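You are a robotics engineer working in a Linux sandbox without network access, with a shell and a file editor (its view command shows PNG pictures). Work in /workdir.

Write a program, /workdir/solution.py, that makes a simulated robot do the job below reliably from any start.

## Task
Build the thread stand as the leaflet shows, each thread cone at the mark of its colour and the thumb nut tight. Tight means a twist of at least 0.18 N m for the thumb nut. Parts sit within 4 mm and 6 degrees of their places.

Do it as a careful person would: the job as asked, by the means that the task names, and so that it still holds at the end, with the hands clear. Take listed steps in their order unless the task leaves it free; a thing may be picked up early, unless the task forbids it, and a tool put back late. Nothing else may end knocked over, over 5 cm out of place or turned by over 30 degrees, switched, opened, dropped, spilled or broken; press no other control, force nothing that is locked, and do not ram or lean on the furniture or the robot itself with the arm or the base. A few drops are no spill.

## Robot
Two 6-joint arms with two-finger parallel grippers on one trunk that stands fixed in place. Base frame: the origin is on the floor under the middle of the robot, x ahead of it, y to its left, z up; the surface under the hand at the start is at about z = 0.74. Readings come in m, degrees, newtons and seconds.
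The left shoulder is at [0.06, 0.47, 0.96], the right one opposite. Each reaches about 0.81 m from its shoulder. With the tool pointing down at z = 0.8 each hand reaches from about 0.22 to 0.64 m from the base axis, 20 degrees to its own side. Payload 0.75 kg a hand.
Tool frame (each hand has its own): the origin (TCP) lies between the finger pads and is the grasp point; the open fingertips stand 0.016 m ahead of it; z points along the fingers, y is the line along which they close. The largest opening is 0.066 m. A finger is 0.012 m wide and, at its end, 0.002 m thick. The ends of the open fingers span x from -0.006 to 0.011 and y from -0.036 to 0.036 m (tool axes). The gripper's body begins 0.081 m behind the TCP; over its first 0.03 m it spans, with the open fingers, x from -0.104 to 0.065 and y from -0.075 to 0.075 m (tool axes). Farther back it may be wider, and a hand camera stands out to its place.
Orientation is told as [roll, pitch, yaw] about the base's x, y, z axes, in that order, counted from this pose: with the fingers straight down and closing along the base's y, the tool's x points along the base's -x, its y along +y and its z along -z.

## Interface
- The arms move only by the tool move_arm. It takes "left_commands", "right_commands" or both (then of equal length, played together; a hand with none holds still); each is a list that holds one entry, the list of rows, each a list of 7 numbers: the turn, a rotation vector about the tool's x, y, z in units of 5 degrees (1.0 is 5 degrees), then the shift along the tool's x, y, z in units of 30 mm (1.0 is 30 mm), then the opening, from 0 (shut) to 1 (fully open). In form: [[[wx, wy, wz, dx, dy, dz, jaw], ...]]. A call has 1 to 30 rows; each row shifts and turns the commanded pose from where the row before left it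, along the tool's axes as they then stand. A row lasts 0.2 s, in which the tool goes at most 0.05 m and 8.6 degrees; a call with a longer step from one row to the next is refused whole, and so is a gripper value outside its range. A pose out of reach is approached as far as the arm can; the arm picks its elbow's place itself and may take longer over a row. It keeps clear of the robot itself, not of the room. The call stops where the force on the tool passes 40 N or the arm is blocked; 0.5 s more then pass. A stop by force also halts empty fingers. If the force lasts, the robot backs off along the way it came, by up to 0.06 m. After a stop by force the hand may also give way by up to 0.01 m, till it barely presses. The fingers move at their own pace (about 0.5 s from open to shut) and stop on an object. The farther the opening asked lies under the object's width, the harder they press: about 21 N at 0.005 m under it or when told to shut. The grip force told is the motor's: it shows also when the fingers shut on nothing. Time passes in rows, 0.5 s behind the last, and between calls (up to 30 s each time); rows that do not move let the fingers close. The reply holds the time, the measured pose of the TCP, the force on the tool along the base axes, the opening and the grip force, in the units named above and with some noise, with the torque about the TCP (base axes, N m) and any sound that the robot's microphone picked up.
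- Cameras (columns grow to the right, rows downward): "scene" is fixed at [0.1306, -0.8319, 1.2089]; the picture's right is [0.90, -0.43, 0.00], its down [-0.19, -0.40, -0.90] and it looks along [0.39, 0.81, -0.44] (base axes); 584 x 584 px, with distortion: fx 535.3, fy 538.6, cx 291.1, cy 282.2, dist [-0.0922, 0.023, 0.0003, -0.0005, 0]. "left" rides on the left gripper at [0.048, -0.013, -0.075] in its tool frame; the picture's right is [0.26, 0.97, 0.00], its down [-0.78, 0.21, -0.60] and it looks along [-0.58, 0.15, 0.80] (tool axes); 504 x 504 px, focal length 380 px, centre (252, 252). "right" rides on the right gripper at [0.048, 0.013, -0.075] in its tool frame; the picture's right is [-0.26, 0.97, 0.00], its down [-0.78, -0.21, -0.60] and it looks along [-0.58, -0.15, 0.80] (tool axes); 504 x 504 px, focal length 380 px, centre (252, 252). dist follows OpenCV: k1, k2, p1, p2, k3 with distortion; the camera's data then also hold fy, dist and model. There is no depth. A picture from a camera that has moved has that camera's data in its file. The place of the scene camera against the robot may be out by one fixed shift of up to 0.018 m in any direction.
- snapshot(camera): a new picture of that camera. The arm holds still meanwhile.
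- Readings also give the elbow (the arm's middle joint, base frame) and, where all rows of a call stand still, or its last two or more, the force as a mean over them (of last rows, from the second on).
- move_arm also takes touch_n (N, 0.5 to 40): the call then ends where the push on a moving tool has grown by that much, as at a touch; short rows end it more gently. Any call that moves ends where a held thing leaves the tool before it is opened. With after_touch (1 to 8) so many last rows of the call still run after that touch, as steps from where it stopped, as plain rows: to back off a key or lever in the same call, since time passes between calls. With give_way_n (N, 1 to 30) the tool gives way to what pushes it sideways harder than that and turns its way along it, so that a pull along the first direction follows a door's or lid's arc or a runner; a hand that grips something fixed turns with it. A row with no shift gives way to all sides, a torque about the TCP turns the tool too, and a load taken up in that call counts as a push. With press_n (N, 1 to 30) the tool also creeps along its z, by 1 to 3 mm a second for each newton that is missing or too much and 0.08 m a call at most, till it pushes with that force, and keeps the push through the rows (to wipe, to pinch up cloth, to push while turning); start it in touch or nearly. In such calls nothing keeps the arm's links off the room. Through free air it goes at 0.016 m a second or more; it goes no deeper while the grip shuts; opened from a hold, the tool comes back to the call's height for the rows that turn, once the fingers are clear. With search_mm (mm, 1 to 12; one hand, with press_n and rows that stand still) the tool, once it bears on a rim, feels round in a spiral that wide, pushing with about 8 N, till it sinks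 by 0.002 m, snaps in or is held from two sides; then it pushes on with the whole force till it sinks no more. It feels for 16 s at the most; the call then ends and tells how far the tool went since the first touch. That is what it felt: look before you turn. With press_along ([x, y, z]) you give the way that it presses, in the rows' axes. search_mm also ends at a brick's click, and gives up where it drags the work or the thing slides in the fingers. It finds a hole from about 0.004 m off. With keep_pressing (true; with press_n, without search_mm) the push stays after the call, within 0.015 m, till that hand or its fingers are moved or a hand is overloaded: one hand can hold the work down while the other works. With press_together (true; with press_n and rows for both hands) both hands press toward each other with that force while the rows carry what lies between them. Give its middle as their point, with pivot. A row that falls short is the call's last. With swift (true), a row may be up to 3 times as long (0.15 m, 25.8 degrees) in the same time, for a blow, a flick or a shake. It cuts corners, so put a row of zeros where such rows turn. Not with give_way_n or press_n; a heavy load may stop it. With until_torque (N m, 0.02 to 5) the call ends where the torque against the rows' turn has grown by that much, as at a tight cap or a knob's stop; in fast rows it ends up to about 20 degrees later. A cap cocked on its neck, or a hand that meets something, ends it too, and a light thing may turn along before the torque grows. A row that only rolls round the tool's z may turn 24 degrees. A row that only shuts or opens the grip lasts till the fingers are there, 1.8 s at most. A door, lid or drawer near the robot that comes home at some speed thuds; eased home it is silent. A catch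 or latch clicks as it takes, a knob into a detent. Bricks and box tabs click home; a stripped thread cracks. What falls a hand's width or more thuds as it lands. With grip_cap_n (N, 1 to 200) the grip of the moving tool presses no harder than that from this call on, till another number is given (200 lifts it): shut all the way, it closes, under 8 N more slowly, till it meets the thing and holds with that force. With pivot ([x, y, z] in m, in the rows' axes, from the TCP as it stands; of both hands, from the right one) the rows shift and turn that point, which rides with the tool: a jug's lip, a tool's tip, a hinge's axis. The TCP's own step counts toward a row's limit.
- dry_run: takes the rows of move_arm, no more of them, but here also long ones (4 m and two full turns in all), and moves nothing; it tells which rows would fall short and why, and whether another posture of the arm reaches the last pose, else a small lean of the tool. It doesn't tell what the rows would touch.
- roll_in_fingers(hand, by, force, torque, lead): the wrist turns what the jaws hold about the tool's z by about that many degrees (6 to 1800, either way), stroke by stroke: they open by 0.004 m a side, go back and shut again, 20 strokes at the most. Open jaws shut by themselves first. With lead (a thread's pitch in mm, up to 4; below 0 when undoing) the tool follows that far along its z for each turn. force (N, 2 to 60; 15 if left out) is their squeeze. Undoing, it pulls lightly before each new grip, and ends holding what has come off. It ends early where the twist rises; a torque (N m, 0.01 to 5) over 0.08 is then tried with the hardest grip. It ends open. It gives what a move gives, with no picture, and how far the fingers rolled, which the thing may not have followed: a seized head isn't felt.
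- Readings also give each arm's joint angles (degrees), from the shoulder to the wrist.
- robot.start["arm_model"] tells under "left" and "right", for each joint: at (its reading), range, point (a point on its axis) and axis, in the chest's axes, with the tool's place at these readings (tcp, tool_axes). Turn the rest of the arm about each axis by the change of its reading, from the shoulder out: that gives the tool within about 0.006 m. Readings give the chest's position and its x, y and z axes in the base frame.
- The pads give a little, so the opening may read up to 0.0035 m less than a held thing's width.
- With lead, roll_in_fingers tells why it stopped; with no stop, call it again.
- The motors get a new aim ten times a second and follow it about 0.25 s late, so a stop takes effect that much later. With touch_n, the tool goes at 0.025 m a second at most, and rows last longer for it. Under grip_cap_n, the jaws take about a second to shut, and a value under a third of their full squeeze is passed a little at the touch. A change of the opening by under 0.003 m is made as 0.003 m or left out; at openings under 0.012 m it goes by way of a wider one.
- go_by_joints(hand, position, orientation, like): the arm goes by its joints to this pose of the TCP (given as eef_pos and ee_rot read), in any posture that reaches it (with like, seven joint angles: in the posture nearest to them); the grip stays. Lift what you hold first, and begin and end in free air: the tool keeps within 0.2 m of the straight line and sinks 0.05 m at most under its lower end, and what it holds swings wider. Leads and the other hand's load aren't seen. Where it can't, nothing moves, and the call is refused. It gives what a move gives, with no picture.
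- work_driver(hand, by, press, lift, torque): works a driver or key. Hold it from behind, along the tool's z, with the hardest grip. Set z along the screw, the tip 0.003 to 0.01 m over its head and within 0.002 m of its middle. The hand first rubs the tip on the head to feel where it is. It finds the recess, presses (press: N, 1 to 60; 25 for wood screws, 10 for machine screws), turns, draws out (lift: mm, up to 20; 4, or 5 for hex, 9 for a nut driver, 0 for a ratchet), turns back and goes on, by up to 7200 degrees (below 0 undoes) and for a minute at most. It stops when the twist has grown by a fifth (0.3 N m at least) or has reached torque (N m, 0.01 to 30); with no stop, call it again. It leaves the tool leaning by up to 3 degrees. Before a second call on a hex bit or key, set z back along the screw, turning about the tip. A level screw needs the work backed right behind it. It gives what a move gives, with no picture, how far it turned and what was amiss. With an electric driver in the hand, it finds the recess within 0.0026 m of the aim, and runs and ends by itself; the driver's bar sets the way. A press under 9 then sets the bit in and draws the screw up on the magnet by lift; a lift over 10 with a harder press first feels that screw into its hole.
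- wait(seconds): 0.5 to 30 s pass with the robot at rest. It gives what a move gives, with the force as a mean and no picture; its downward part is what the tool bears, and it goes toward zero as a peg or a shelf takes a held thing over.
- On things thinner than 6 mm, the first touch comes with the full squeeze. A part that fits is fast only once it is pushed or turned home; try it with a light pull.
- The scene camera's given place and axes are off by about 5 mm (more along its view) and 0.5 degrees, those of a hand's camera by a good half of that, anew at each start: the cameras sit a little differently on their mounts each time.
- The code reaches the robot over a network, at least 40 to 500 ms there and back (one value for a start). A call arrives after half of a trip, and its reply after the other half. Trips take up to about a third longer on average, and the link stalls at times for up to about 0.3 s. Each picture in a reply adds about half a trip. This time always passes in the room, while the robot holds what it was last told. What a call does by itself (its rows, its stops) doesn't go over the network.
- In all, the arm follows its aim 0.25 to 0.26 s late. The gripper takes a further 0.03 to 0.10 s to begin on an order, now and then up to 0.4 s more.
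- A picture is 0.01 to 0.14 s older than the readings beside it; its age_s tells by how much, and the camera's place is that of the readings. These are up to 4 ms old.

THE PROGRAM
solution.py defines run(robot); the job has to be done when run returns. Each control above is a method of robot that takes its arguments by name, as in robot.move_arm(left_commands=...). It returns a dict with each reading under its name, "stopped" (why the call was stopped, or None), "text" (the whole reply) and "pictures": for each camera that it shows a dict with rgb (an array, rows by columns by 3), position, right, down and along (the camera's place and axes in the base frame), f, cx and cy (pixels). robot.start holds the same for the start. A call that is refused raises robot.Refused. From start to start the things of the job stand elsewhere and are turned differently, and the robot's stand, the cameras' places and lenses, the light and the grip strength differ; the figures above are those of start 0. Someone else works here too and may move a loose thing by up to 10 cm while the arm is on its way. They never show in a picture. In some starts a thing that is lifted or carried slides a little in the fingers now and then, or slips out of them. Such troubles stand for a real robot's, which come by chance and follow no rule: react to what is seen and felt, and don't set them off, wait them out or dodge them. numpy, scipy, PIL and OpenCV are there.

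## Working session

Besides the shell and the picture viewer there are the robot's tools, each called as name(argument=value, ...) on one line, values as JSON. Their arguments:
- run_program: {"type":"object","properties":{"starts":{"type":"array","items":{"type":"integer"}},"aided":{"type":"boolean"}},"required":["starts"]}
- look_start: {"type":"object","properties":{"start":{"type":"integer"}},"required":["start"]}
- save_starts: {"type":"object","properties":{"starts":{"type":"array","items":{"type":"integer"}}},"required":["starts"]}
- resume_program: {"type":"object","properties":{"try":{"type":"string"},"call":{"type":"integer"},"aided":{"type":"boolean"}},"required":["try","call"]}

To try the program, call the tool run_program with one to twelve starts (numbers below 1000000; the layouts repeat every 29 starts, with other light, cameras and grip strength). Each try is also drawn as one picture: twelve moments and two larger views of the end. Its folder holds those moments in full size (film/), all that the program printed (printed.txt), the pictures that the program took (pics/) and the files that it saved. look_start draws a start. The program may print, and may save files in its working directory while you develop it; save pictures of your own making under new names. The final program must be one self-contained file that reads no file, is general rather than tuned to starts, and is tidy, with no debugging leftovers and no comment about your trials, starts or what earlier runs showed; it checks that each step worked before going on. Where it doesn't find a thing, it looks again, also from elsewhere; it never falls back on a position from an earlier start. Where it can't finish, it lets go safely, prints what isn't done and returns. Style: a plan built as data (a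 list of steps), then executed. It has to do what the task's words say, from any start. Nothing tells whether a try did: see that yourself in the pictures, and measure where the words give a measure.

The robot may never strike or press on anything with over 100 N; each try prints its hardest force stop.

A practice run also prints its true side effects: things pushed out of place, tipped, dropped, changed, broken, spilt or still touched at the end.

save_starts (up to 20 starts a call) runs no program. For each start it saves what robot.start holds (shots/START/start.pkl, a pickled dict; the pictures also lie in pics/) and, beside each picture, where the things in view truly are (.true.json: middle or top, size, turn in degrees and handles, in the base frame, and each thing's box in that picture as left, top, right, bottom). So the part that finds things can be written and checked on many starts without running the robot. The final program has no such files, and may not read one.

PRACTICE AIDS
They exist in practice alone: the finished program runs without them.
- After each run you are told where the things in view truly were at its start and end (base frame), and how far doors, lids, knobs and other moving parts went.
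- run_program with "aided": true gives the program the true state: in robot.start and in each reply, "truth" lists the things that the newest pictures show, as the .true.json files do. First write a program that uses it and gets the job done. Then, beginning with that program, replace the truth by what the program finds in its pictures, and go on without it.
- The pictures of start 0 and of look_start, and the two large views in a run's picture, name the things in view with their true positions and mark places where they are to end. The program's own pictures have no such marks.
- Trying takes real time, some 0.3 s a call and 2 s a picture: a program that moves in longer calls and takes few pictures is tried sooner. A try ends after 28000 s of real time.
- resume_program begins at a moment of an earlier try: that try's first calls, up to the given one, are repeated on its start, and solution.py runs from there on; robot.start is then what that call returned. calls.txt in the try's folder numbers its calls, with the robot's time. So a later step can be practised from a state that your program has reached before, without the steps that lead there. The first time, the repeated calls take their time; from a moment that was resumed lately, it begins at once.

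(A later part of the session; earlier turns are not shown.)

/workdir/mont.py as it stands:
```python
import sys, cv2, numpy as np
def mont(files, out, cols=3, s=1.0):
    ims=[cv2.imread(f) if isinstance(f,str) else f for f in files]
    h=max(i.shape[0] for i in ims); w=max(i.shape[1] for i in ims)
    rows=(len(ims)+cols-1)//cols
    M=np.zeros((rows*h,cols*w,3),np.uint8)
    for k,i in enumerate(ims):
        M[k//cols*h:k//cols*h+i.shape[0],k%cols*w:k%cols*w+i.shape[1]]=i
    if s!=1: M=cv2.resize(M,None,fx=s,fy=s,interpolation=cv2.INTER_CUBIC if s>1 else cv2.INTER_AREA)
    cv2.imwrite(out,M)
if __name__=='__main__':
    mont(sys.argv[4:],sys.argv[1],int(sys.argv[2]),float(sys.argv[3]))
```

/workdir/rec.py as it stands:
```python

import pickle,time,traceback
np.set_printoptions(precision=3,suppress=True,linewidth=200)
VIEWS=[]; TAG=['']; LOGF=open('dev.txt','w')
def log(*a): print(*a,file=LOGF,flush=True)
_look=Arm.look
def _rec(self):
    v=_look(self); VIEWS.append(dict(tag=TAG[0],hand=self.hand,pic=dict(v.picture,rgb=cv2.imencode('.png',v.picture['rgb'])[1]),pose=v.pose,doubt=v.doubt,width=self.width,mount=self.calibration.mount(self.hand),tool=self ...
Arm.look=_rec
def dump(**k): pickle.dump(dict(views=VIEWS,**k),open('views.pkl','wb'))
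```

```bash
cd /workdir; ls; wc -l src/*.py dev.py rec.py e10.py
```

```text
an3.py
ba0.py
dev.py
e1.py
e10.py
e2.py
e3.py
e4.py
e5.py
e6.py
e7.py
e8.py
e9.py
fing.py
kin.py
mont.py
pics
rec.py
runs
shots
solution.py
src
start0
stats.py
t1.py
t10.py
t11.py
t12.py
t2.py
t3.py
t4.py
t5.py
t6.py
t7.py
t8.py
t9.py
top.py
v
xlib.py
   88 src/10_geom.py
  132 src/15_kin.py
  115 src/20_shape.py
  106 src/25_parts.py
  186 src/30_view.py
  110 src/40_calib.py
  139 src/45_arm.py
  115 src/50_world.py
   55 src/60_find.py
   80 dev.py
   10 rec.py
   40 e10.py
 1176 total
```

```bash
cd /workdir; cat src/10_geom.py src/15_kin.py src/20_shape.py
```

```text
from collections import namedtuple
from dataclasses import dataclass

import cv2
import numpy as np
from scipy.spatial import ConvexHull
from scipy.spatial.transform import Rotation

# ------------------------------------------------------------------ geometry

MM, DEG = 1e-3, np.pi / 180
UP = np.array([0.0, 0.0, 1.0])
TABLE = 0.74
FINGERS_DOWN = np.diag([-1.0, 1.0, -1.0])
norm, inv = np.linalg.norm, np.linalg.inv


def unit(v):
    return v / np.maximum(norm(v, axis=-1, keepdims=True), 1e-12)


def turn(vector):
    return cv2.Rodrigues(np.array(vector, float))[0]


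def turn_of(R):
    return Rotation.from_matrix(R).as_rotvec()


def rot_y(a):
    c, s = np.cos(a), np.sin(a)
    return np.array([[c, 0, s], [0, 1, 0], [-s, 0, c]])


def rot_z(a):
    c, s = np.cos(a), np.sin(a)
    return np.array([[c, -s, 0], [s, c, 0], [0, 0, 1]])


def frame(p=(0, 0, 0), R=np.eye(3)):
    T = np.eye(4)
    T[:3, :3], T[:3, 3] = R, p
    return T


def carry(T, points):
    return np.asarray(points) @ T[:3, :3].T + T[:3, 3]


def carry_balls(T, balls):
    return np.c_[carry(T, balls[:, :3]), balls[:, 3]]


def nudged(T, x):
    """T shifted by x[:3] and turned about its own origin by x[3:], in the outer axes."""
    return frame(T[:3, 3] + x[:3], turn(x[3:6]) @ T[:3, :3])


def gap(A, B):
    """The nudge that takes A to B."""
    return np.r_[B[:3, 3] - A[:3, 3], turn_of(B[:3, :3] @ A[:3, :3].T)]


def raised(T, height):
    return frame(T[:3, 3] + UP * height, T[:3, :3])


def yaw_of(T):
    return np.arctan2(T[1, 0], T[0, 0])


def wrap(a, period=2 * np.pi):
    return (a + period / 2) % period - period / 2


def skew(v):
    return np.array([[0, -v[2], v[1]], [v[2], 0, -v[0]], [-v[1], v[0], 0]])


def lever(arm):
    """Maps a nudge at one point to the nudge at a point `arm` away from it."""
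    return np.block([[np.eye(3), -skew(arm)], [np.zeros((3, 3)), np.eye(3)]])


def spread(xy, z, lean, yaw):
    """Covariance of a pose from its deviations in mm and degrees."""
    return np.diag(np.array([xy * MM, xy * MM, z * MM, lean * DEG, lean * DEG, yaw * DEG]) ** 2)


# ------------------------------------------------------------------ the robot's build

SIDE = {'left': 1, 'right': -1}
LINKS = np.array([[0, 0, 0], [0.0596, 0, 0.3], [0, 0, 0.3], [0, 0, 0], [0, 0, 0.1997], [0, 0, 0]])
LIMITS = np.array([[-175, 175], [-104, 70], [2, 178], [-175, 175], [-105, 126], [-175, 175]]) * DEG
STIFFNESS = np.array([43.0, 265.0, 227.0, 10.0, 37.0, 10.0])      # N m a radian
PLAY = np.array([0.25, 0.5, 0.38, 0.1, 0.12, 0.18]) * DEG         # lag of each joint from friction
REACH = 0.594                                                     # shoulder to wrist
FULL_OPENING = 0.066
JOINT_LEVERS = np.array([0.5, 0.3, 0.25, 0.2, 0.2, 0.25])         # metres of way counted for a radian


def shoulder(hand):
    return np.array([0.06, 0.47 * SIDE[hand], 0.96])


def camera_mount(hand):
    s = SIDE[hand]
    axes = [[0.2556 * s, 0.9668, 0], [-0.776, 0.2052 * s, -0.5965], [-0.5767, 0.1525 * s, 0.8026]]
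    return frame([0.048, -0.0128 * s, -0.075], Rotation.from_matrix(np.transpose(axes)).as_matrix())


def forward(hand, q):
    """The tool's pose, and each joint's place and axis."""
    p, R, places, axes = shoulder(hand), np.eye(3), [], []
    for i, (angle, link) in enumerate(zip(q, LINKS)):
        rolls = i in (0, 3, 5)
        places.append(p)
        axes.append(R[:, 2 if rolls else 1])
        R = R @ (rot_z(angle) if rolls else rot_y(angle))
        p = p + R @ link
    return frame(p, R), np.array(places), np.array(axes)


def jacobian(hand, q):
    T, places, axes = forward(hand, q)
    return np.c_[np.cross(axes, T[:3, 3] - places), axes].T


def wrist_of(hand, T):
    return T[:3, 3] - LINKS[4, 2] * T[:3, 2] - shoulder(hand)


def joints_for(hand, T):
    w = wrist_of(hand, T)
    upper, lower, bend = norm(LINKS[1]), LINKS[2, 2], np.arctan2(LINKS[1, 0], LINKS[1, 2])
    elbow = np.arccos(np.clip((w @ w - upper ** 2 - lower ** 2) / (2 * upper * lower), -1, 1))
    q1 = np.arctan2(w[1], w[0])
    q2 = np.arctan2(norm(w[:2]), w[2]) - bend - np.arctan2(lower * np.sin(elbow), upper + lower * np.cos(elbow))
    M = (rot_z(q1) @ rot_y(q2 + elbow + bend)).T @ T[:3, :3]
    return np.array([q1, q2, elbow + bend, np.arctan2(M[1, 2], M[0, 2]),
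                     np.arccos(np.clip(M[2, 2], -1, 1)), np.arctan2(M[2, 1], -M[2, 0])])


def read_pose(reply, hand):
    R = Rotation.from_euler('xyz', reply[hand + '_ee_rot'], degrees=True).as_matrix()
    return frame(reply[hand + '_eef_pos'], R @ FINGERS_DOWN)


def finger_hulls(width):
    """Corners of the convex pieces of both fingers, in the tool's frame."""
    wedge = [(x, y, 16) for x in (-1.6, 8.2) for y in (0, 1.9)]
    wedge += [(x, y, -50) for x in (-25.2, 22.2) for y in (6.4, 28.6)]
    heel = [(x, y, z) for y in (8, 23.3)
            for x, z in ((29.8, -50.5), (30.9, -58), (28.9, -61), (0, -80), (0, -45))]
    return [(np.array(hull) * MM + [0, width / 2, 0]) * [1, side, 1]
            for side in (1, -1) for hull in (wedge, heel)]


def finger_outlines(mount, width, focal=379.6, centre=251.5):
    outlines = []
    for hull in finger_hulls(width):
        q = carry(inv(mount), hull)
        uv = q[:, :2] / np.maximum(q[:, 2:], 3 * MM) * focal + centre
        outlines.append(uv[cv2.convexHull(uv.astype(np.float32), returnPoints=False)[:, 0]])
    return outlines


def finger_mask(mount, width, margin=4, size=504):
    mask = np.zeros((size, size), np.uint8)
    for outline in finger_outlines(mount, width):
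        cv2.fillConvexPoly(mask, np.int32(np.round(outline)), 1)
    return cv2.dilate(mask, cv2.getStructuringElement(cv2.MORPH_ELLIPSE, (2 * margin + 1,) * 2)) > 0


def weight_torques(hand, q):
    """What the links' weight does to each joint, N m."""
    T, places, axes = forward(hand, q)
    centres = [(places[1] + places[2]) / 2, (places[2] + places[4]) / 2, places[4] + 0.07 * T[:3, 2]]
    torques = np.zeros(6)
    for centre, weight, last in zip(centres, (5.0, 5.0, 5.5), (1, 2, 4)):
        moments = np.cross(centre - places[:last + 1], -weight * UP)
        torques[:last + 1] += (moments * axes[:last + 1]).sum(1)
    return torques


def tool_pose(p, azimuth, tilt):
    """The tool at p, its fingers leaning from straight down by `tilt` toward `azimuth`."""
    return frame(p, rot_z(azimuth) @ rot_y(-tilt) @ FINGERS_DOWN)


def bearing(hand, p):
    return np.arctan2(*(p - shoulder(hand))[1::-1])


def reachable(hand, T):
    """Joint angles for a pose that the arm takes with some ease, else None."""
    if norm(wrist_of(hand, T)) > REACH:
        return None
    q = joints_for(hand, T)
    free = (q > LIMITS[:, 0] + 6 * DEG).all() and (q < LIMITS[:, 1] - 6 * DEG).all()
    return q if free and q[4] > 14 * DEG and abs(q[3]) < 80 * DEG else None


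def body_balls(width):
    """Balls (x, y, z, radius) that fill the gripper with a little to spare, in the tool's frame."""
    balls = []
    for wedge in finger_hulls(width)[::2]:
        balls += [(*(a + (b - a) * t), 0.002 + 0.003 * t) for a, b in zip(wedge[:4], wedge[4:])
                  for t in (0, 0.12, 0.25, 0.4, 0.6, 0.8, 1, 1.25)]
    balls += [(x, y, -0.093, 0.017) for x in (-0.008, 0.018) for y in np.linspace(-0.063, 0.063, 7)]
    balls += [(0.051, y, -0.085, 0.02) for y in (-0.014, 0.014)]
    balls += [(x, y, -0.115, 0.028) for x in (-0.05, -0.083) for y in (-0.012, 0.012)]
    return np.array(balls + [(0, 0, z, 0.045) for z in (-0.13, -0.165, -0.2)])


def arm_balls(hand, q, tool_balls):
    T, places, _ = forward(hand, q)
    forearm = places[4] + np.linspace(0.15, 1, 6)[:, None] * (places[2] - places[4])
    return np.r_[carry_balls(T, tool_balls), np.c_[forearm, np.full(6, 0.045)]]


# ------------------------------------------------------------------ edge models

def circle(radius, z, x=0.0, y=0.0, n=32):
    a = (np.arange(n) + 0.5) * 2 * np.pi / n
    return np.c_[x + radius * np.cos(a), y + radius * np.sin(a), np.full(n, z)]


def oblong(dx, dy, z, x=0.0, y=0.0):
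    return np.array([[x + a * dx / 2, y + b * dy / 2, z]
                     for a, b in ((1, 1), (-1, 1), (-1, -1), (1, -1))])


Solid = namedtuple('Solid', 'pose half round')


def box(least, most):
    least, most = np.array(least), np.array(most)
    return Solid(frame((least + most) / 2), (most - least) / 2, False)


def clearance(balls, solids):
    """For each ball (x, y, z, radius), the room between it and the nearest box or cylinder."""
    room = np.full(len(balls), 0.1)
    least, most = balls[:, :3].min(0) - 0.1, balls[:, :3].max(0) + 0.1
    for pose, half, round_ in solids:
        extent = abs(pose[:3, :3]) @ half
        if (pose[:3, 3] + extent > least).all() and (pose[:3, 3] - extent < most).all():
            p = abs((balls[:, :3] - pose[:3, 3]) @ pose[:3, :3])
            d = np.c_[np.hypot(p[:, 0], p[:, 1]), p[:, 2]] - half[1:] if round_ else p - half
            room = np.minimum(room, norm(np.maximum(d, 0), axis=1) + np.minimum(d.max(1), 0) - balls[:, 3])
    return room


class Shape:
    """Points on the edges of a part, and the convex blocks that hide them; built in mm."""

    def __init__(self, pitch=2.0):
        self.pitch, self.blocks, self.solids = pitch, [], []
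        self.data, self.paint = np.zeros((0, 17)), np.zeros(0, 'U8')

    def edge(self, a, b, face1, face2, out, paint, limb=False, sunk=0.0):
        n = max(1, round(norm(b - a) / self.pitch))
        points = a + (np.arange(n)[:, None] + 0.5) / n * (b - a)
        rest = np.r_[unit(b - a), face1, face2, out, limb, sunk * MM]
        self.data = np.r_[self.data, np.c_[points * MM, np.tile(rest, (n, 1))]]
        self.paint = np.r_[self.paint, [paint] * n]

    def block(self, low, high, paint, edges='bst'):
        """A convex block between two outlines.

        `edges` names those that show: b(ottom), s(ide), t(op), or T for a rounded top edge.
        """
        low2, high2 = np.roll(low, -1, 0), np.roll(high, -1, 0)
        sides = unit(np.cross(low2 - low, high - low))
        for i, side in enumerate(sides):
            if 'b' in edges:
                self.edge(low[i], low2[i], side, -UP, side - UP, paint)
            if 't' in edges.lower():
                self.edge(high[i], high2[i], side, UP, side + UP, paint, limb='T' in edges)
            if 's' in edges:
                self.edge(low[i], high[i], side, sides[i - 1], side + sides[i - 1], paint,
                          limb=len(low) > 8)
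        faces = np.r_[sides, [UP, -UP]]
        self.blocks.append((faces, (faces * np.r_[low, high[:1], low[:1]]).sum(1) * MM))
        least, most = np.r_[low, high].min(0) * MM, np.r_[low, high].max(0) * MM
        self.solids.append(Solid(frame((least + most) / 2), (most - least) / 2, len(low) > 8))
        return self

    def hull(self, corners, paint):
        """A convex block around some corners, of which only the silhouette shows."""
        hull = ConvexHull(corners)
        faces = hull.equations[:, :3]
        for i, (ends, neighbours) in enumerate(zip(hull.simplices, hull.neighbors)):
            for k, j in enumerate(neighbours):
                if i < j and faces[i] @ faces[j] < 0.995:
                    self.edge(*corners[np.delete(ends, k)], faces[i], faces[j], faces[i] + faces[j], paint, True)
        self.blocks.append((faces, -hull.equations[:, 3] * MM))
        return self

    def mark(self, outline, paint, inside=True, sunk=0.0):
        """An outline on an upward face, with `paint` inside it or around it."""
        for a, b in zip(outline, np.roll(outline, -1, 0)):
            out = unit(np.cross(b - a, UP)) * (1 if inside else -1)
            self.edge(a, b, UP, UP, out, paint, sunk=sunk)
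        return self

    def solids_at(self, pose):
        return [Solid(pose @ s.pose, s.half, s.round) for s in self.solids]

    def balls(self, radius=2 * MM):
        """Small balls over the part's edges, to test it against other things."""
        points = self.data[:, :3]
        points = points[np.unique(np.round(points / (9 * MM)), axis=0, return_index=True)[1]]
        return np.c_[points, np.full(len(points), radius)]

    def hides(self, eye, points):
        ray = points - eye
        hidden = np.zeros(len(points), bool)
        for faces, offsets in self.blocks:
            rate = ray @ faces.T
            t = (offsets - 0.1 * MM - faces @ eye) / np.where(abs(rate) < 1e-12, 1e-12, rate)
            enter = np.where(rate < 0, t, 0).max(1)
            leave = np.where(rate < 0, 1, t).min(1)
            hidden |= enter < np.minimum(leave, 1)
        return hidden

    def seen_from(self, eye):
        """Indices of the edge points that an eye (in the part's frame) sees."""
        sight = unit(eye - self.data[:, :3])
        one, two = ((sight * self.data[:, i:i + 3]).sum(1) for i in (6, 9))
        shown = np.where(self.data[:, 15] > 0, one * two < 0, np.maximum(one, two) > 0.03)
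        index = np.flatnonzero(shown)
        return index[~self.hides(eye, self.data[index, :3] + self.data[index, 16:] * UP)]
```

```bash
cd /workdir; cat src/25_parts.py src/30_view.py src/40_calib.py
```

```text
# ------------------------------------------------------------------ the parts (mm, z up from the foot)

COLOURS = ('blue', 'orange', 'red', 'green')
BOSSES = [(-12.0, 74.0 * (1.5 - i)) for i in range(4)]
BOSS_TOP, SOCKET, SOCKET_TOP = 31.8, (46.0, 0.0), 56.0
RACK_HOLES = 97.5 - np.array([0, 35, 70, 105, 145, 190])
LEAFLET_LEAN = 28 * DEG


def base_shape():
    shape = Shape(2.5).block(oblong(135, 299.5, 0), oblong(135, 299.5, 11), 'grey', 'T')
    for x, y in BOSSES:
        shape.block(circle(11.95, 12, x, y), circle(11.95, BOSS_TOP, x, y), 'grey')
        shape.mark(circle(6.15, BOSS_TOP, x, y, 16), 'grey', inside=False)
        shape.mark(circle(4, BOSS_TOP - 1.8, x, y, 16), 'any', sunk=1.8)
        shape.mark(oblong(13.55, 57.7, 12, -55.1, y), 'white', inside=False)
    shape.block(oblong(30, 30, 12, *SOCKET), oblong(30, 30, SOCKET_TOP, *SOCKET), 'grey')
    shape.mark(oblong(19.9, 19.9, SOCKET_TOP, *SOCKET), 'grey', inside=False)
    shape.mark(oblong(15.9, 15.9, SOCKET_TOP - 2, *SOCKET), 'any', sunk=2)
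    return shape.mark(oblong(18.2, 290.2, 12, -55), 'white')


def rack_shape():
    shape = Shape(3).block(oblong(44, 235, 0), oblong(44, 235, 30), 'wood', 't')
    for y, radius in zip(RACK_HOLES, (5.3, 5.3, 5.3, 5.3, 9.65, 12.7)):
        shape.mark(circle(radius, 30, 0, y, 16), 'wood', inside=False)
    return shape


def leaflet_shape():
    return Shape(6).block(oblong(3, 395, 0), oblong(3, 395, 300), 'white')


def pin_shape():
    shape = Shape(1.5).block(circle(4, 1, n=16), circle(4, 99, n=16), 'any', 'bsT')
    return shape


def plate_shape():
    shape = Shape().block(circle(28, 0.2), circle(28, 8), 'black', 'bsT')
    return shape.mark(circle(25.55, 9), 'grey').mark(circle(7, 9, n=16), 'grey', inside=False)


def holder_shape():
    shape = Shape().block(circle(12, 0), circle(14, 14), 'white', 'bs')
    return shape.block(circle(14, 14), circle(9.5, 38), 'white', 'st').mark(circle(6, 38, n=16), 'white', False)


def cone_shape(colour):
    shape = Shape(3).block(circle(22, 0), circle(22, 6), 'any', '')
    shape.block(circle(25, 6), circle(18, 98), colour, 'bsT')
    return shape.block(circle(11, 98), circle(11, 110), 'white', 'st').mark(circle(9, 110), 'white', False)


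def lower_mast_shape():
    shape = Shape(1.5).block(oblong(15.5, 15.5, 0), oblong(15.5, 15.5, 95), 'any', 'bs')
    shape.block(oblong(21, 21, 95), oblong(21, 21, 135), 'black')
    return shape.mark(oblong(12, 12, 133.2), 'black', sunk=1.8)


def upper_mast_shape():
    shape = Shape(1.5).block(oblong(11.5, 11.5, 0), oblong(11.5, 11.5, 93), 'any', 'bs')
    shape.block(oblong(20, 20, 93), oblong(20, 20, 97), 'black')
    shape.block(oblong(11.5, 11.5, 97), oblong(11.5, 11.5, 119), 'any', 'bsT')
    return shape.block(circle(2.9, 119, n=16), circle(2.9, 132, n=16), 'any', 'sT')


def guide_shape():
    shape = Shape(3).block(oblong(14, 250, 0, -58), oblong(14, 250, 6, -58), 'white', 'bsT')
    shape.block(oblong(39, 12, 0, -31.5), oblong(39, 12, 6, -31.5), 'white', 'bT')
    shape.block(oblong(24, 24, 0), oblong(24, 24, 22), 'white').mark(oblong(13, 13, 22), 'white', False)
    for _, y in BOSSES:
        shape.mark(circle(5, 6, -58, y, 12), 'white', inside=False)
    return shape


def nut_shape():
    shape = Shape(1.5).block(circle(15.2, 6), circle(15.2, 16), 'black', 'bsT')
    return shape.mark(circle(3.5, 17, n=16), 'black', inside=False)


@dataclass
class Kind:
    name: str
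    shape: Shape
    paint: str
    spot: tuple              # a point that shows this paint
    count: int = 1
    turns: int = 0           # how many turns about its axis look alike; 0 for a round part


KINDS = {kind.name: kind for kind in [
    Kind('base', base_shape(), 'grey', (12, 0, 12), turns=1),
    Kind('leaflet', leaflet_shape(), 'white', (0, 0, 100), turns=1),
    Kind('rack', rack_shape(), 'wood', (0, 0, 30), turns=1),
    Kind('pin', pin_shape(), 'grey', (0, 0, 99), count=4),
    Kind('plate', plate_shape(), 'grey', (0, 0, 9), count=4),
    Kind('holder', holder_shape(), 'white', (0, 0, 18), count=4),
    *[Kind(colour + ' cone', cone_shape(colour), colour, (0, 0, 45)) for colour in COLOURS],
    Kind('lower mast', lower_mast_shape(), 'black', (0, 0, 118), turns=4),
    Kind('upper mast', upper_mast_shape(), 'black', (0, 0, 95), turns=4),
    Kind('guide arm', guide_shape(), 'white', (-58, 0, 6), turns=1),
    Kind('thumb nut', nut_shape(), 'black', (0, 0, 12)),
]}


# ------------------------------------------------------------------ pictures

def ramp(x, low, high):
    return np.clip((x - low) / (high - low), 0, 1)


def sample(image, uv):
    flat = uv.reshape(-1, 1, 2).astype(np.float32)
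    parts = [cv2.remap(image, flat[i:i + 30000], None, cv2.INTER_LINEAR,
                       borderMode=cv2.BORDER_REPLICATE) for i in range(0, len(flat), 30000)]
    return np.concatenate(parts).reshape(uv.shape[:-1] + image.shape[2:])


class View:
    """One picture, the pose of its camera and what is known to block the sight."""

    def __init__(self, picture, pose, doubt, blind=None):
        self.pose, self.doubt = pose, doubt
        self.focal = np.array([picture['f'], picture.get('fy', picture['f'])])
        self.centre = np.array([picture['cx'], picture['cy']]) - 0.5
        self.dist = np.array(picture.get('dist', np.zeros(5)), float)
        self.rgb = cv2.GaussianBlur(picture['rgb'].astype(np.float32), (0, 0), 0.6)
        self.size = self.rgb.shape[0]
        self.blind = np.zeros(self.rgb.shape[:2], bool) if blind is None else blind
        self.screens, self.maps = [], {}
        r, g, b = np.log(self.rgb + 4).transpose(2, 0, 1)
        self.light, self.warm, self.green = np.log(self.rgb.mean(2) + 4), r - b, g - (r + b) / 2
        wood = (abs(self.warm - 0.65) < 0.25) & (abs(self.green - 0.04) < 0.1) & ~self.blind
        self.light -= np.median(self.light[wood]) if wood.sum() > 2000 else np.log(125)

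    def paint(self, name):
        """How much each pixel looks like the named surface, from 0 to 1."""
        if name not in self.maps:
            light, warm, green = self.light, self.warm, self.green
            plain = ramp(abs(green), 0.22, 0.14)
            self.maps[name] = {
                'any': lambda: np.ones_like(light),
                'black': lambda: ramp(light, -0.6, -0.95) * ramp(abs(warm), 0.8, 0.55),
                'grey': lambda: ramp(warm, 0.33, 0.18) * ramp(warm, -0.7, -0.5) * plain,
                'white': lambda: ramp(abs(warm - 0.15), 0.38, 0.24) * ramp(light, -0.6, -0.25) * plain,
                'wood': lambda: ramp(abs(warm - 0.7), 0.42, 0.3) * plain,
                'blue': lambda: ramp(warm, -0.45, -0.75),
                'green': lambda: ramp(green, 0.22, 0.4),
                'red': lambda: ramp(green + 0.25 * warm, 0.0, -0.15) * ramp(warm, 0.5, 0.8),
                'orange': lambda: ramp(green + 0.25 * warm, -0.05, 0.1) * ramp(warm, 1.05, 1.3)
                * ramp(green, 0.3, 0.15),
            }[name]().astype(np.float32)
        return self.maps[name]

    def project(self, points):
        q = (points - self.pose[:3, 3]) @ self.pose[:3, :3]
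        xy = q[..., :2] / np.maximum(q[..., 2:], 1e-3)
        if self.dist.any():
            r = np.minimum((xy ** 2).sum(-1, keepdims=True), 2.0)
            xy = xy * (1 + self.dist[0] * r + self.dist[1] * r * r)
        return xy * self.focal + self.centre

    def ray(self, uv):
        xy = bent = (np.asarray(uv, float) - self.centre) / self.focal
        for _ in range(5 if self.dist.any() else 0):
            r = (xy ** 2).sum(-1, keepdims=True)
            xy = bent / (1 + self.dist[0] * r + self.dist[1] * r * r)
        return unit(np.concatenate([xy, np.ones_like(xy[..., :1])], -1) @ self.pose[:3, :3].T)

    def at_height(self, uv, z):
        ray, eye = self.ray(uv), self.pose[:3, 3]
        return eye + ray * (z - eye[2]) / np.minimum(ray[..., 2:], -1e-3)

    def shows(self, points, margin=4):
        uv = self.project(points)
        inside = ((uv > margin) & (uv < self.size - 1 - margin)).all(-1)
        col, row = np.clip(np.round(uv), 0, self.size - 1).astype(int).T
        inside &= ~self.blind[row, col]
        for shape, pose in self.screens:
            back = inv(pose)
            inside &= ~shape.hides(carry(back, self.pose[:3, 3]), carry(back, points))
        return inside

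    def outline(self, shape, pose):
        """Visible edge points of a part: places, pixels, outward normals, paints, shares."""
        index = shape.seen_from(carry(inv(pose), self.pose[:3, 3]))
        points = carry(pose, shape.data[index, :3])
        keep = self.shows(points)
        index, points = index[keep], points[keep]
        uv = self.project(points)
        along, out = (self.project(points + 1e-4 * shape.data[index, i:i + 3] @ pose[:3, :3].T) - uv
                      for i in (3, 12))
        normal = unit(along[:, ::-1] * [1, -1])
        normal *= np.where((normal * out).sum(1) < 0, -1, 1)[:, None]
        share = np.minimum(norm(along, axis=1) * shape.pitch * 10 / 4, 1)
        return points, uv, normal, shape.paint[index], share

    def profiles(self, uv, normal, paint, reach):
        """Edge strength along each normal, in half pixels from -reach to reach."""
        steps = np.arange(-2 * reach - 1, 2 * reach + 2) / 2
        spots = uv[:, None] + steps[:, None] * normal[:, None]
        tangent = normal[:, None, ::-1] * [1, -1]
        colour = sum(sample(self.rgb, spots + k * tangent) for k in (-1, 0, 1)) / 3
        level = colour.mean(2)[:, 1:-1]
        slope = norm(colour[:, 2:] - colour[:, :-2], axis=2)
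        strength = slope / (level + 25)
        fits = np.ones_like(strength)
        for name in set(paint) - {'any'}:
            mine = paint == name
            fits[mine] = sample(self.paint(name), spots[mine, 1:-1] - 2 * normal[mine, None])
        return steps[1:-1], slope, strength / (strength + 0.07) * (0.15 + 0.85 * fits)

    def edges(self, uv, normal, paint, reach):
        """Offset to the best edge near each outline point, and its worth."""
        steps, slope, worth = self.profiles(uv, normal, paint, int(np.ceil(reach)) + 1)
        peak = (slope[:, 1:-1] >= slope[:, :-2]) & (slope[:, 1:-1] > slope[:, 2:])
        score = peak * worth[:, 1:-1] * np.exp(-0.5 * (steps[1:-1] / reach) ** 2)
        rows, best = np.arange(len(uv)), score.argmax(1) + 1
        a, b, c = (slope[rows, best + k] for k in (-1, 0, 1))
        offset = steps[best] + np.clip(0.25 * (c - a) / np.maximum(2 * b - a - c, 1e-6), -0.3, 0.3)
        return offset, np.where(score.max(1) > 0, worth[rows, best], 0)

    def slopes(self):
        """Edge strength across each of eight directions."""
        if 'slopes' not in self.maps:
            soft = cv2.GaussianBlur(self.rgb, (0, 0), 0.8)
            dx, dy = (cv2.Sobel(soft, -1, i, 1 - i, scale=1 / 8) for i in (1, 0))
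            xx, xy, yy = (dx * dx).sum(2), (dx * dy).sum(2), (dy * dy).sum(2)
            level, maps = soft.mean(2) + 25, []
            for a in np.arange(8) * np.pi / 8:
                c, s = np.cos(a), np.sin(a)
                across = np.maximum(c * c * xx + 2 * c * s * xy + s * s * yy, 0)
                strength = np.sqrt(across) / level
                aligned = (across / (xx + yy + 1e-6)) ** 2
                maps.append((strength / (strength + 0.05) * aligned * ~self.blind).astype(np.float32))
            self.maps['slopes'] = maps
        return self.maps['slopes']

    def sweep(self, shape, pose, reach, blur=1.2, level=True):
        """The pose shifted (level, or across the sight) to where its outline fits best, and how well."""
        points, uv, normal, paint, share = self.outline(shape, pose)
        if len(uv) < 8:
            return pose, 0.0
        pad, total = reach + 3, np.zeros((2 * reach + 1,) * 2, np.float32)
        slopes = [np.pad(m, pad) for m in self.slopes()]
        paints = {name: np.pad(0.15 + 0.85 * self.paint(name), pad) for name in set(paint)}
        way = np.round(np.arctan2(normal[:, 1], normal[:, 0]) / np.pi * 8).astype(int) % 8
        for (u, v), (i, j), k, name, w in zip(np.round(uv).astype(int) + 3,
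                                              np.round(uv - 2 * normal).astype(int) + 3, way, paint, share):
            n = len(total)
            total += w * slopes[k][v:v + n, u:u + n] * paints[name][j:j + n, i:i + n]
        total = cv2.GaussianBlur(total / share.sum(), (0, 0), blur)
        offsets = np.arange(-reach, reach + 1)
        total *= 1 - 0.15 * (offsets[:, None] ** 2 + offsets ** 2) / reach ** 2
        row, col = np.unravel_index(total.argmax(), total.shape)
        middle, eye = points.mean(0), self.pose[:3, 3]
        pixel = self.project(middle) + [col - reach, row - reach]
        place = self.at_height(pixel, middle[2]) if level else eye + self.ray(pixel) * norm(middle - eye)
        return nudged(pose, np.r_[place - middle, 0, 0, 0]), float(total.max())


class Fit:
    """A part's pose as fitted to one picture."""

    def __init__(self, view, shape, guess, cov, start=None, reaches=(5, 3, 2, 1.5, 1.2)):
        shift = lever(guess[:3, 3] - view.pose[:3, 3])
        prior = inv(cov + shift @ view.doubt @ shift.T)
        self.pose = guess if start is None else start
        self.support, self.count, self.info = 0.0, 0.0, np.zeros((6, 6))
        for reach in reaches:
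            points, uv, normal, paint, share = view.outline(shape, self.pose)
            if len(uv) < 8:
                self.support = 0.0
                break
            offset, worth = view.edges(uv, normal, paint, reach)
            grad = np.stack([((view.project(points + 1e-5 * e) - uv) * normal).sum(1) / 1e-5
                             for e in np.eye(3)], 1)
            J = np.c_[grad, np.cross(points - self.pose[:3, 3], grad)]
            pull, step = prior @ gap(self.pose, guess), np.zeros(6)
            for scale in (reach, reach / 2, reach / 3, reach / 3):
                weight = share * worth ** 2 / (1 + ((offset - J @ step) / scale) ** 2) ** 2
                self.info = J.T @ (J * weight[:, None])
                step = np.linalg.solve(self.info + prior, J.T @ (weight * offset) + pull)
            self.pose = nudged(self.pose, step)
            hit = (abs(offset - J @ step) < 1.0) * ramp(worth, 0.2, 0.45)
            self.support, self.count = float(hit @ share / share.sum()), float(hit @ share)
        self.view, self.cov = view, inv(self.info + prior)
        moved = gap(guess, self.pose)
        self.surprise = float(np.sqrt(moved @ prior @ moved))


# ------------------------------------------------------------------ calibration

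def finger_shape():
    shape = Shape(0.8)
    for wedge in finger_hulls(FULL_OPENING)[::2]:
        shape.hull(wedge / MM, 'black')
    keep = shape.data[:, 2] > -0.036
    shape.data, shape.paint = shape.data[keep], shape.paint[keep]
    return shape


class Calibration:
    """Where the hands and their cameras truly are, learnt from pictures of the base and the fingers.

    Each arm has 17 unknowns: six joint offsets, the shift and lean of its foot, its camera's seat.
    Each place at which the base was seen adds three: x, y and yaw.
    """

    DEVIATION = np.r_[np.array([1.5, 0.6, 0.6, 3, 2, 2]) * DEG, [2.5 * MM] * 3, [0.25 * DEG] * 2,
                      [2.2 * MM] * 3, [0.2 * DEG] * 3]
    SPAN = {'left': np.arange(17), 'right': np.arange(17, 34)}
    SCATTER = spread(0.25, 0.25, 0.05, 0.05)

    def __init__(self):
        self.x, self.cov = np.zeros(34), np.diag(np.tile(self.DEVIATION, 2) ** 2)
        self.sightings, self.seats = [], {hand: [] for hand in SIDE}

    def foot(self, hand):
        ideal = frame(shoulder(hand))
        return nudged(ideal, np.r_[self.x[self.SPAN[hand][6:11]], 0]) @ inv(ideal)

    def mount(self, hand):
        return nudged(camera_mount(hand), self.x[self.SPAN[hand][11:]])

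    def tool(self, hand, motors):
        return self.foot(hand) @ forward(hand, motors + self.x[self.SPAN[hand][:6]])[0]

    def motors(self, hand, tool):
        return joints_for(hand, inv(self.foot(hand)) @ tool) - self.x[self.SPAN[hand][:6]]

    def camera(self, hand, motors):
        """The camera's pose at these motor angles, and how it hangs on the unknowns."""
        tool = self.tool(hand, motors)
        pose = tool @ self.mount(hand)
        H = np.zeros((6, len(self.x)))
        H[:, self.SPAN[hand]] = np.c_[lever(pose[:3, 3] - tool[:3, 3]) @ jacobian(hand, motors),
                                      lever(pose[:3, 3] - shoulder(hand))[:, :5],
                                      np.kron(np.eye(2), tool[:3, :3])]
        return pose, H

    def doubt(self, hand, q):
        H = self.camera(hand, q)[1]
        return H @ self.cov @ H.T + self.SCATTER

    def base(self, first=-3):
        x, y, yaw = self.x[first:][:3]
        return frame([x, y, TABLE], rot_z(yaw))

    def new_place(self, pose):
        self.x = np.r_[self.x, pose[:2, 3], yaw_of(pose)]
        self.cov = np.pad(self.cov, (0, 3))
        self.cov[-3:, -3:] = np.diag([0.05, 0.05, 0.1]) ** 2

    def misfit(self, hand, q, seen, info, first):
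        """One sighting's residual, its slope and its noise."""
        camera, H = self.camera(hand, q)
        base = camera @ seen
        shift = lever(base[:3, 3] - camera[:3, 3])
        H = -shift @ H
        H[[0, 1, 5], [first, first + 1, first + 2]] = 1
        return gap(self.base(first), base), H, inv(info + inv(spread(50, 50, 30, 30))) + shift @ self.SCATTER @ shift.T

    def add(self, hand, q, fit):
        sighting = (hand, q, inv(fit.view.pose) @ fit.pose, fit.info)
        if self.sightings:
            residual, H, noise = self.misfit(*sighting, len(self.x) - 3)
        if not self.sightings or residual @ np.linalg.solve(H @ self.cov @ H.T + noise, residual) > 120:
            self.new_place(fit.pose)
        self.sightings.append((*sighting, len(self.x) - 3))
        self.solve()

    def add_fingers(self, hand, picture):
        view, shape = View(picture, camera_mount(hand), spread(2.5, 2.5, 0.25, 0.25)), finger_shape()
        start = view.sweep(shape, np.eye(4), 30, level=False)[0]
        fit = Fit(view, shape, np.eye(4), np.zeros((6, 6)), start, (10, 8, 6, 4, 3, 2, 1.5))
        if fit.support > 0.6:
            self.seats[hand].append(gap(view.pose, inv(fit.pose) @ view.pose))
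            self.solve()

    def solve(self):
        extra = len(self.x) - 34
        for _ in range(3):
            info = np.diag(np.r_[np.tile(self.DEVIATION, 2) ** -2, np.ones(extra)])
            pull = info @ np.r_[-self.x[:34], np.zeros(extra)]
            for hand, seats in self.seats.items():
                if seats:
                    part = self.SPAN[hand][11:]
                    weight = 1 / np.diag(spread(0.35, 0.5, 0.15, 0.15))
                    info[part, part] += weight
                    pull[part] += weight * (np.median(seats, 0) - self.x[part])
            for sighting in self.sightings:
                residual, H, noise = self.misfit(*sighting)
                weight = inv(noise + H @ self.cov @ H.T)
                weight = inv(noise) / (1 + residual @ weight @ residual / 30)
                info += H.T @ weight @ H
                pull += H.T @ weight @ residual
            self.x = self.x + np.linalg.solve(info, pull)
        self.cov = inv(info)
```

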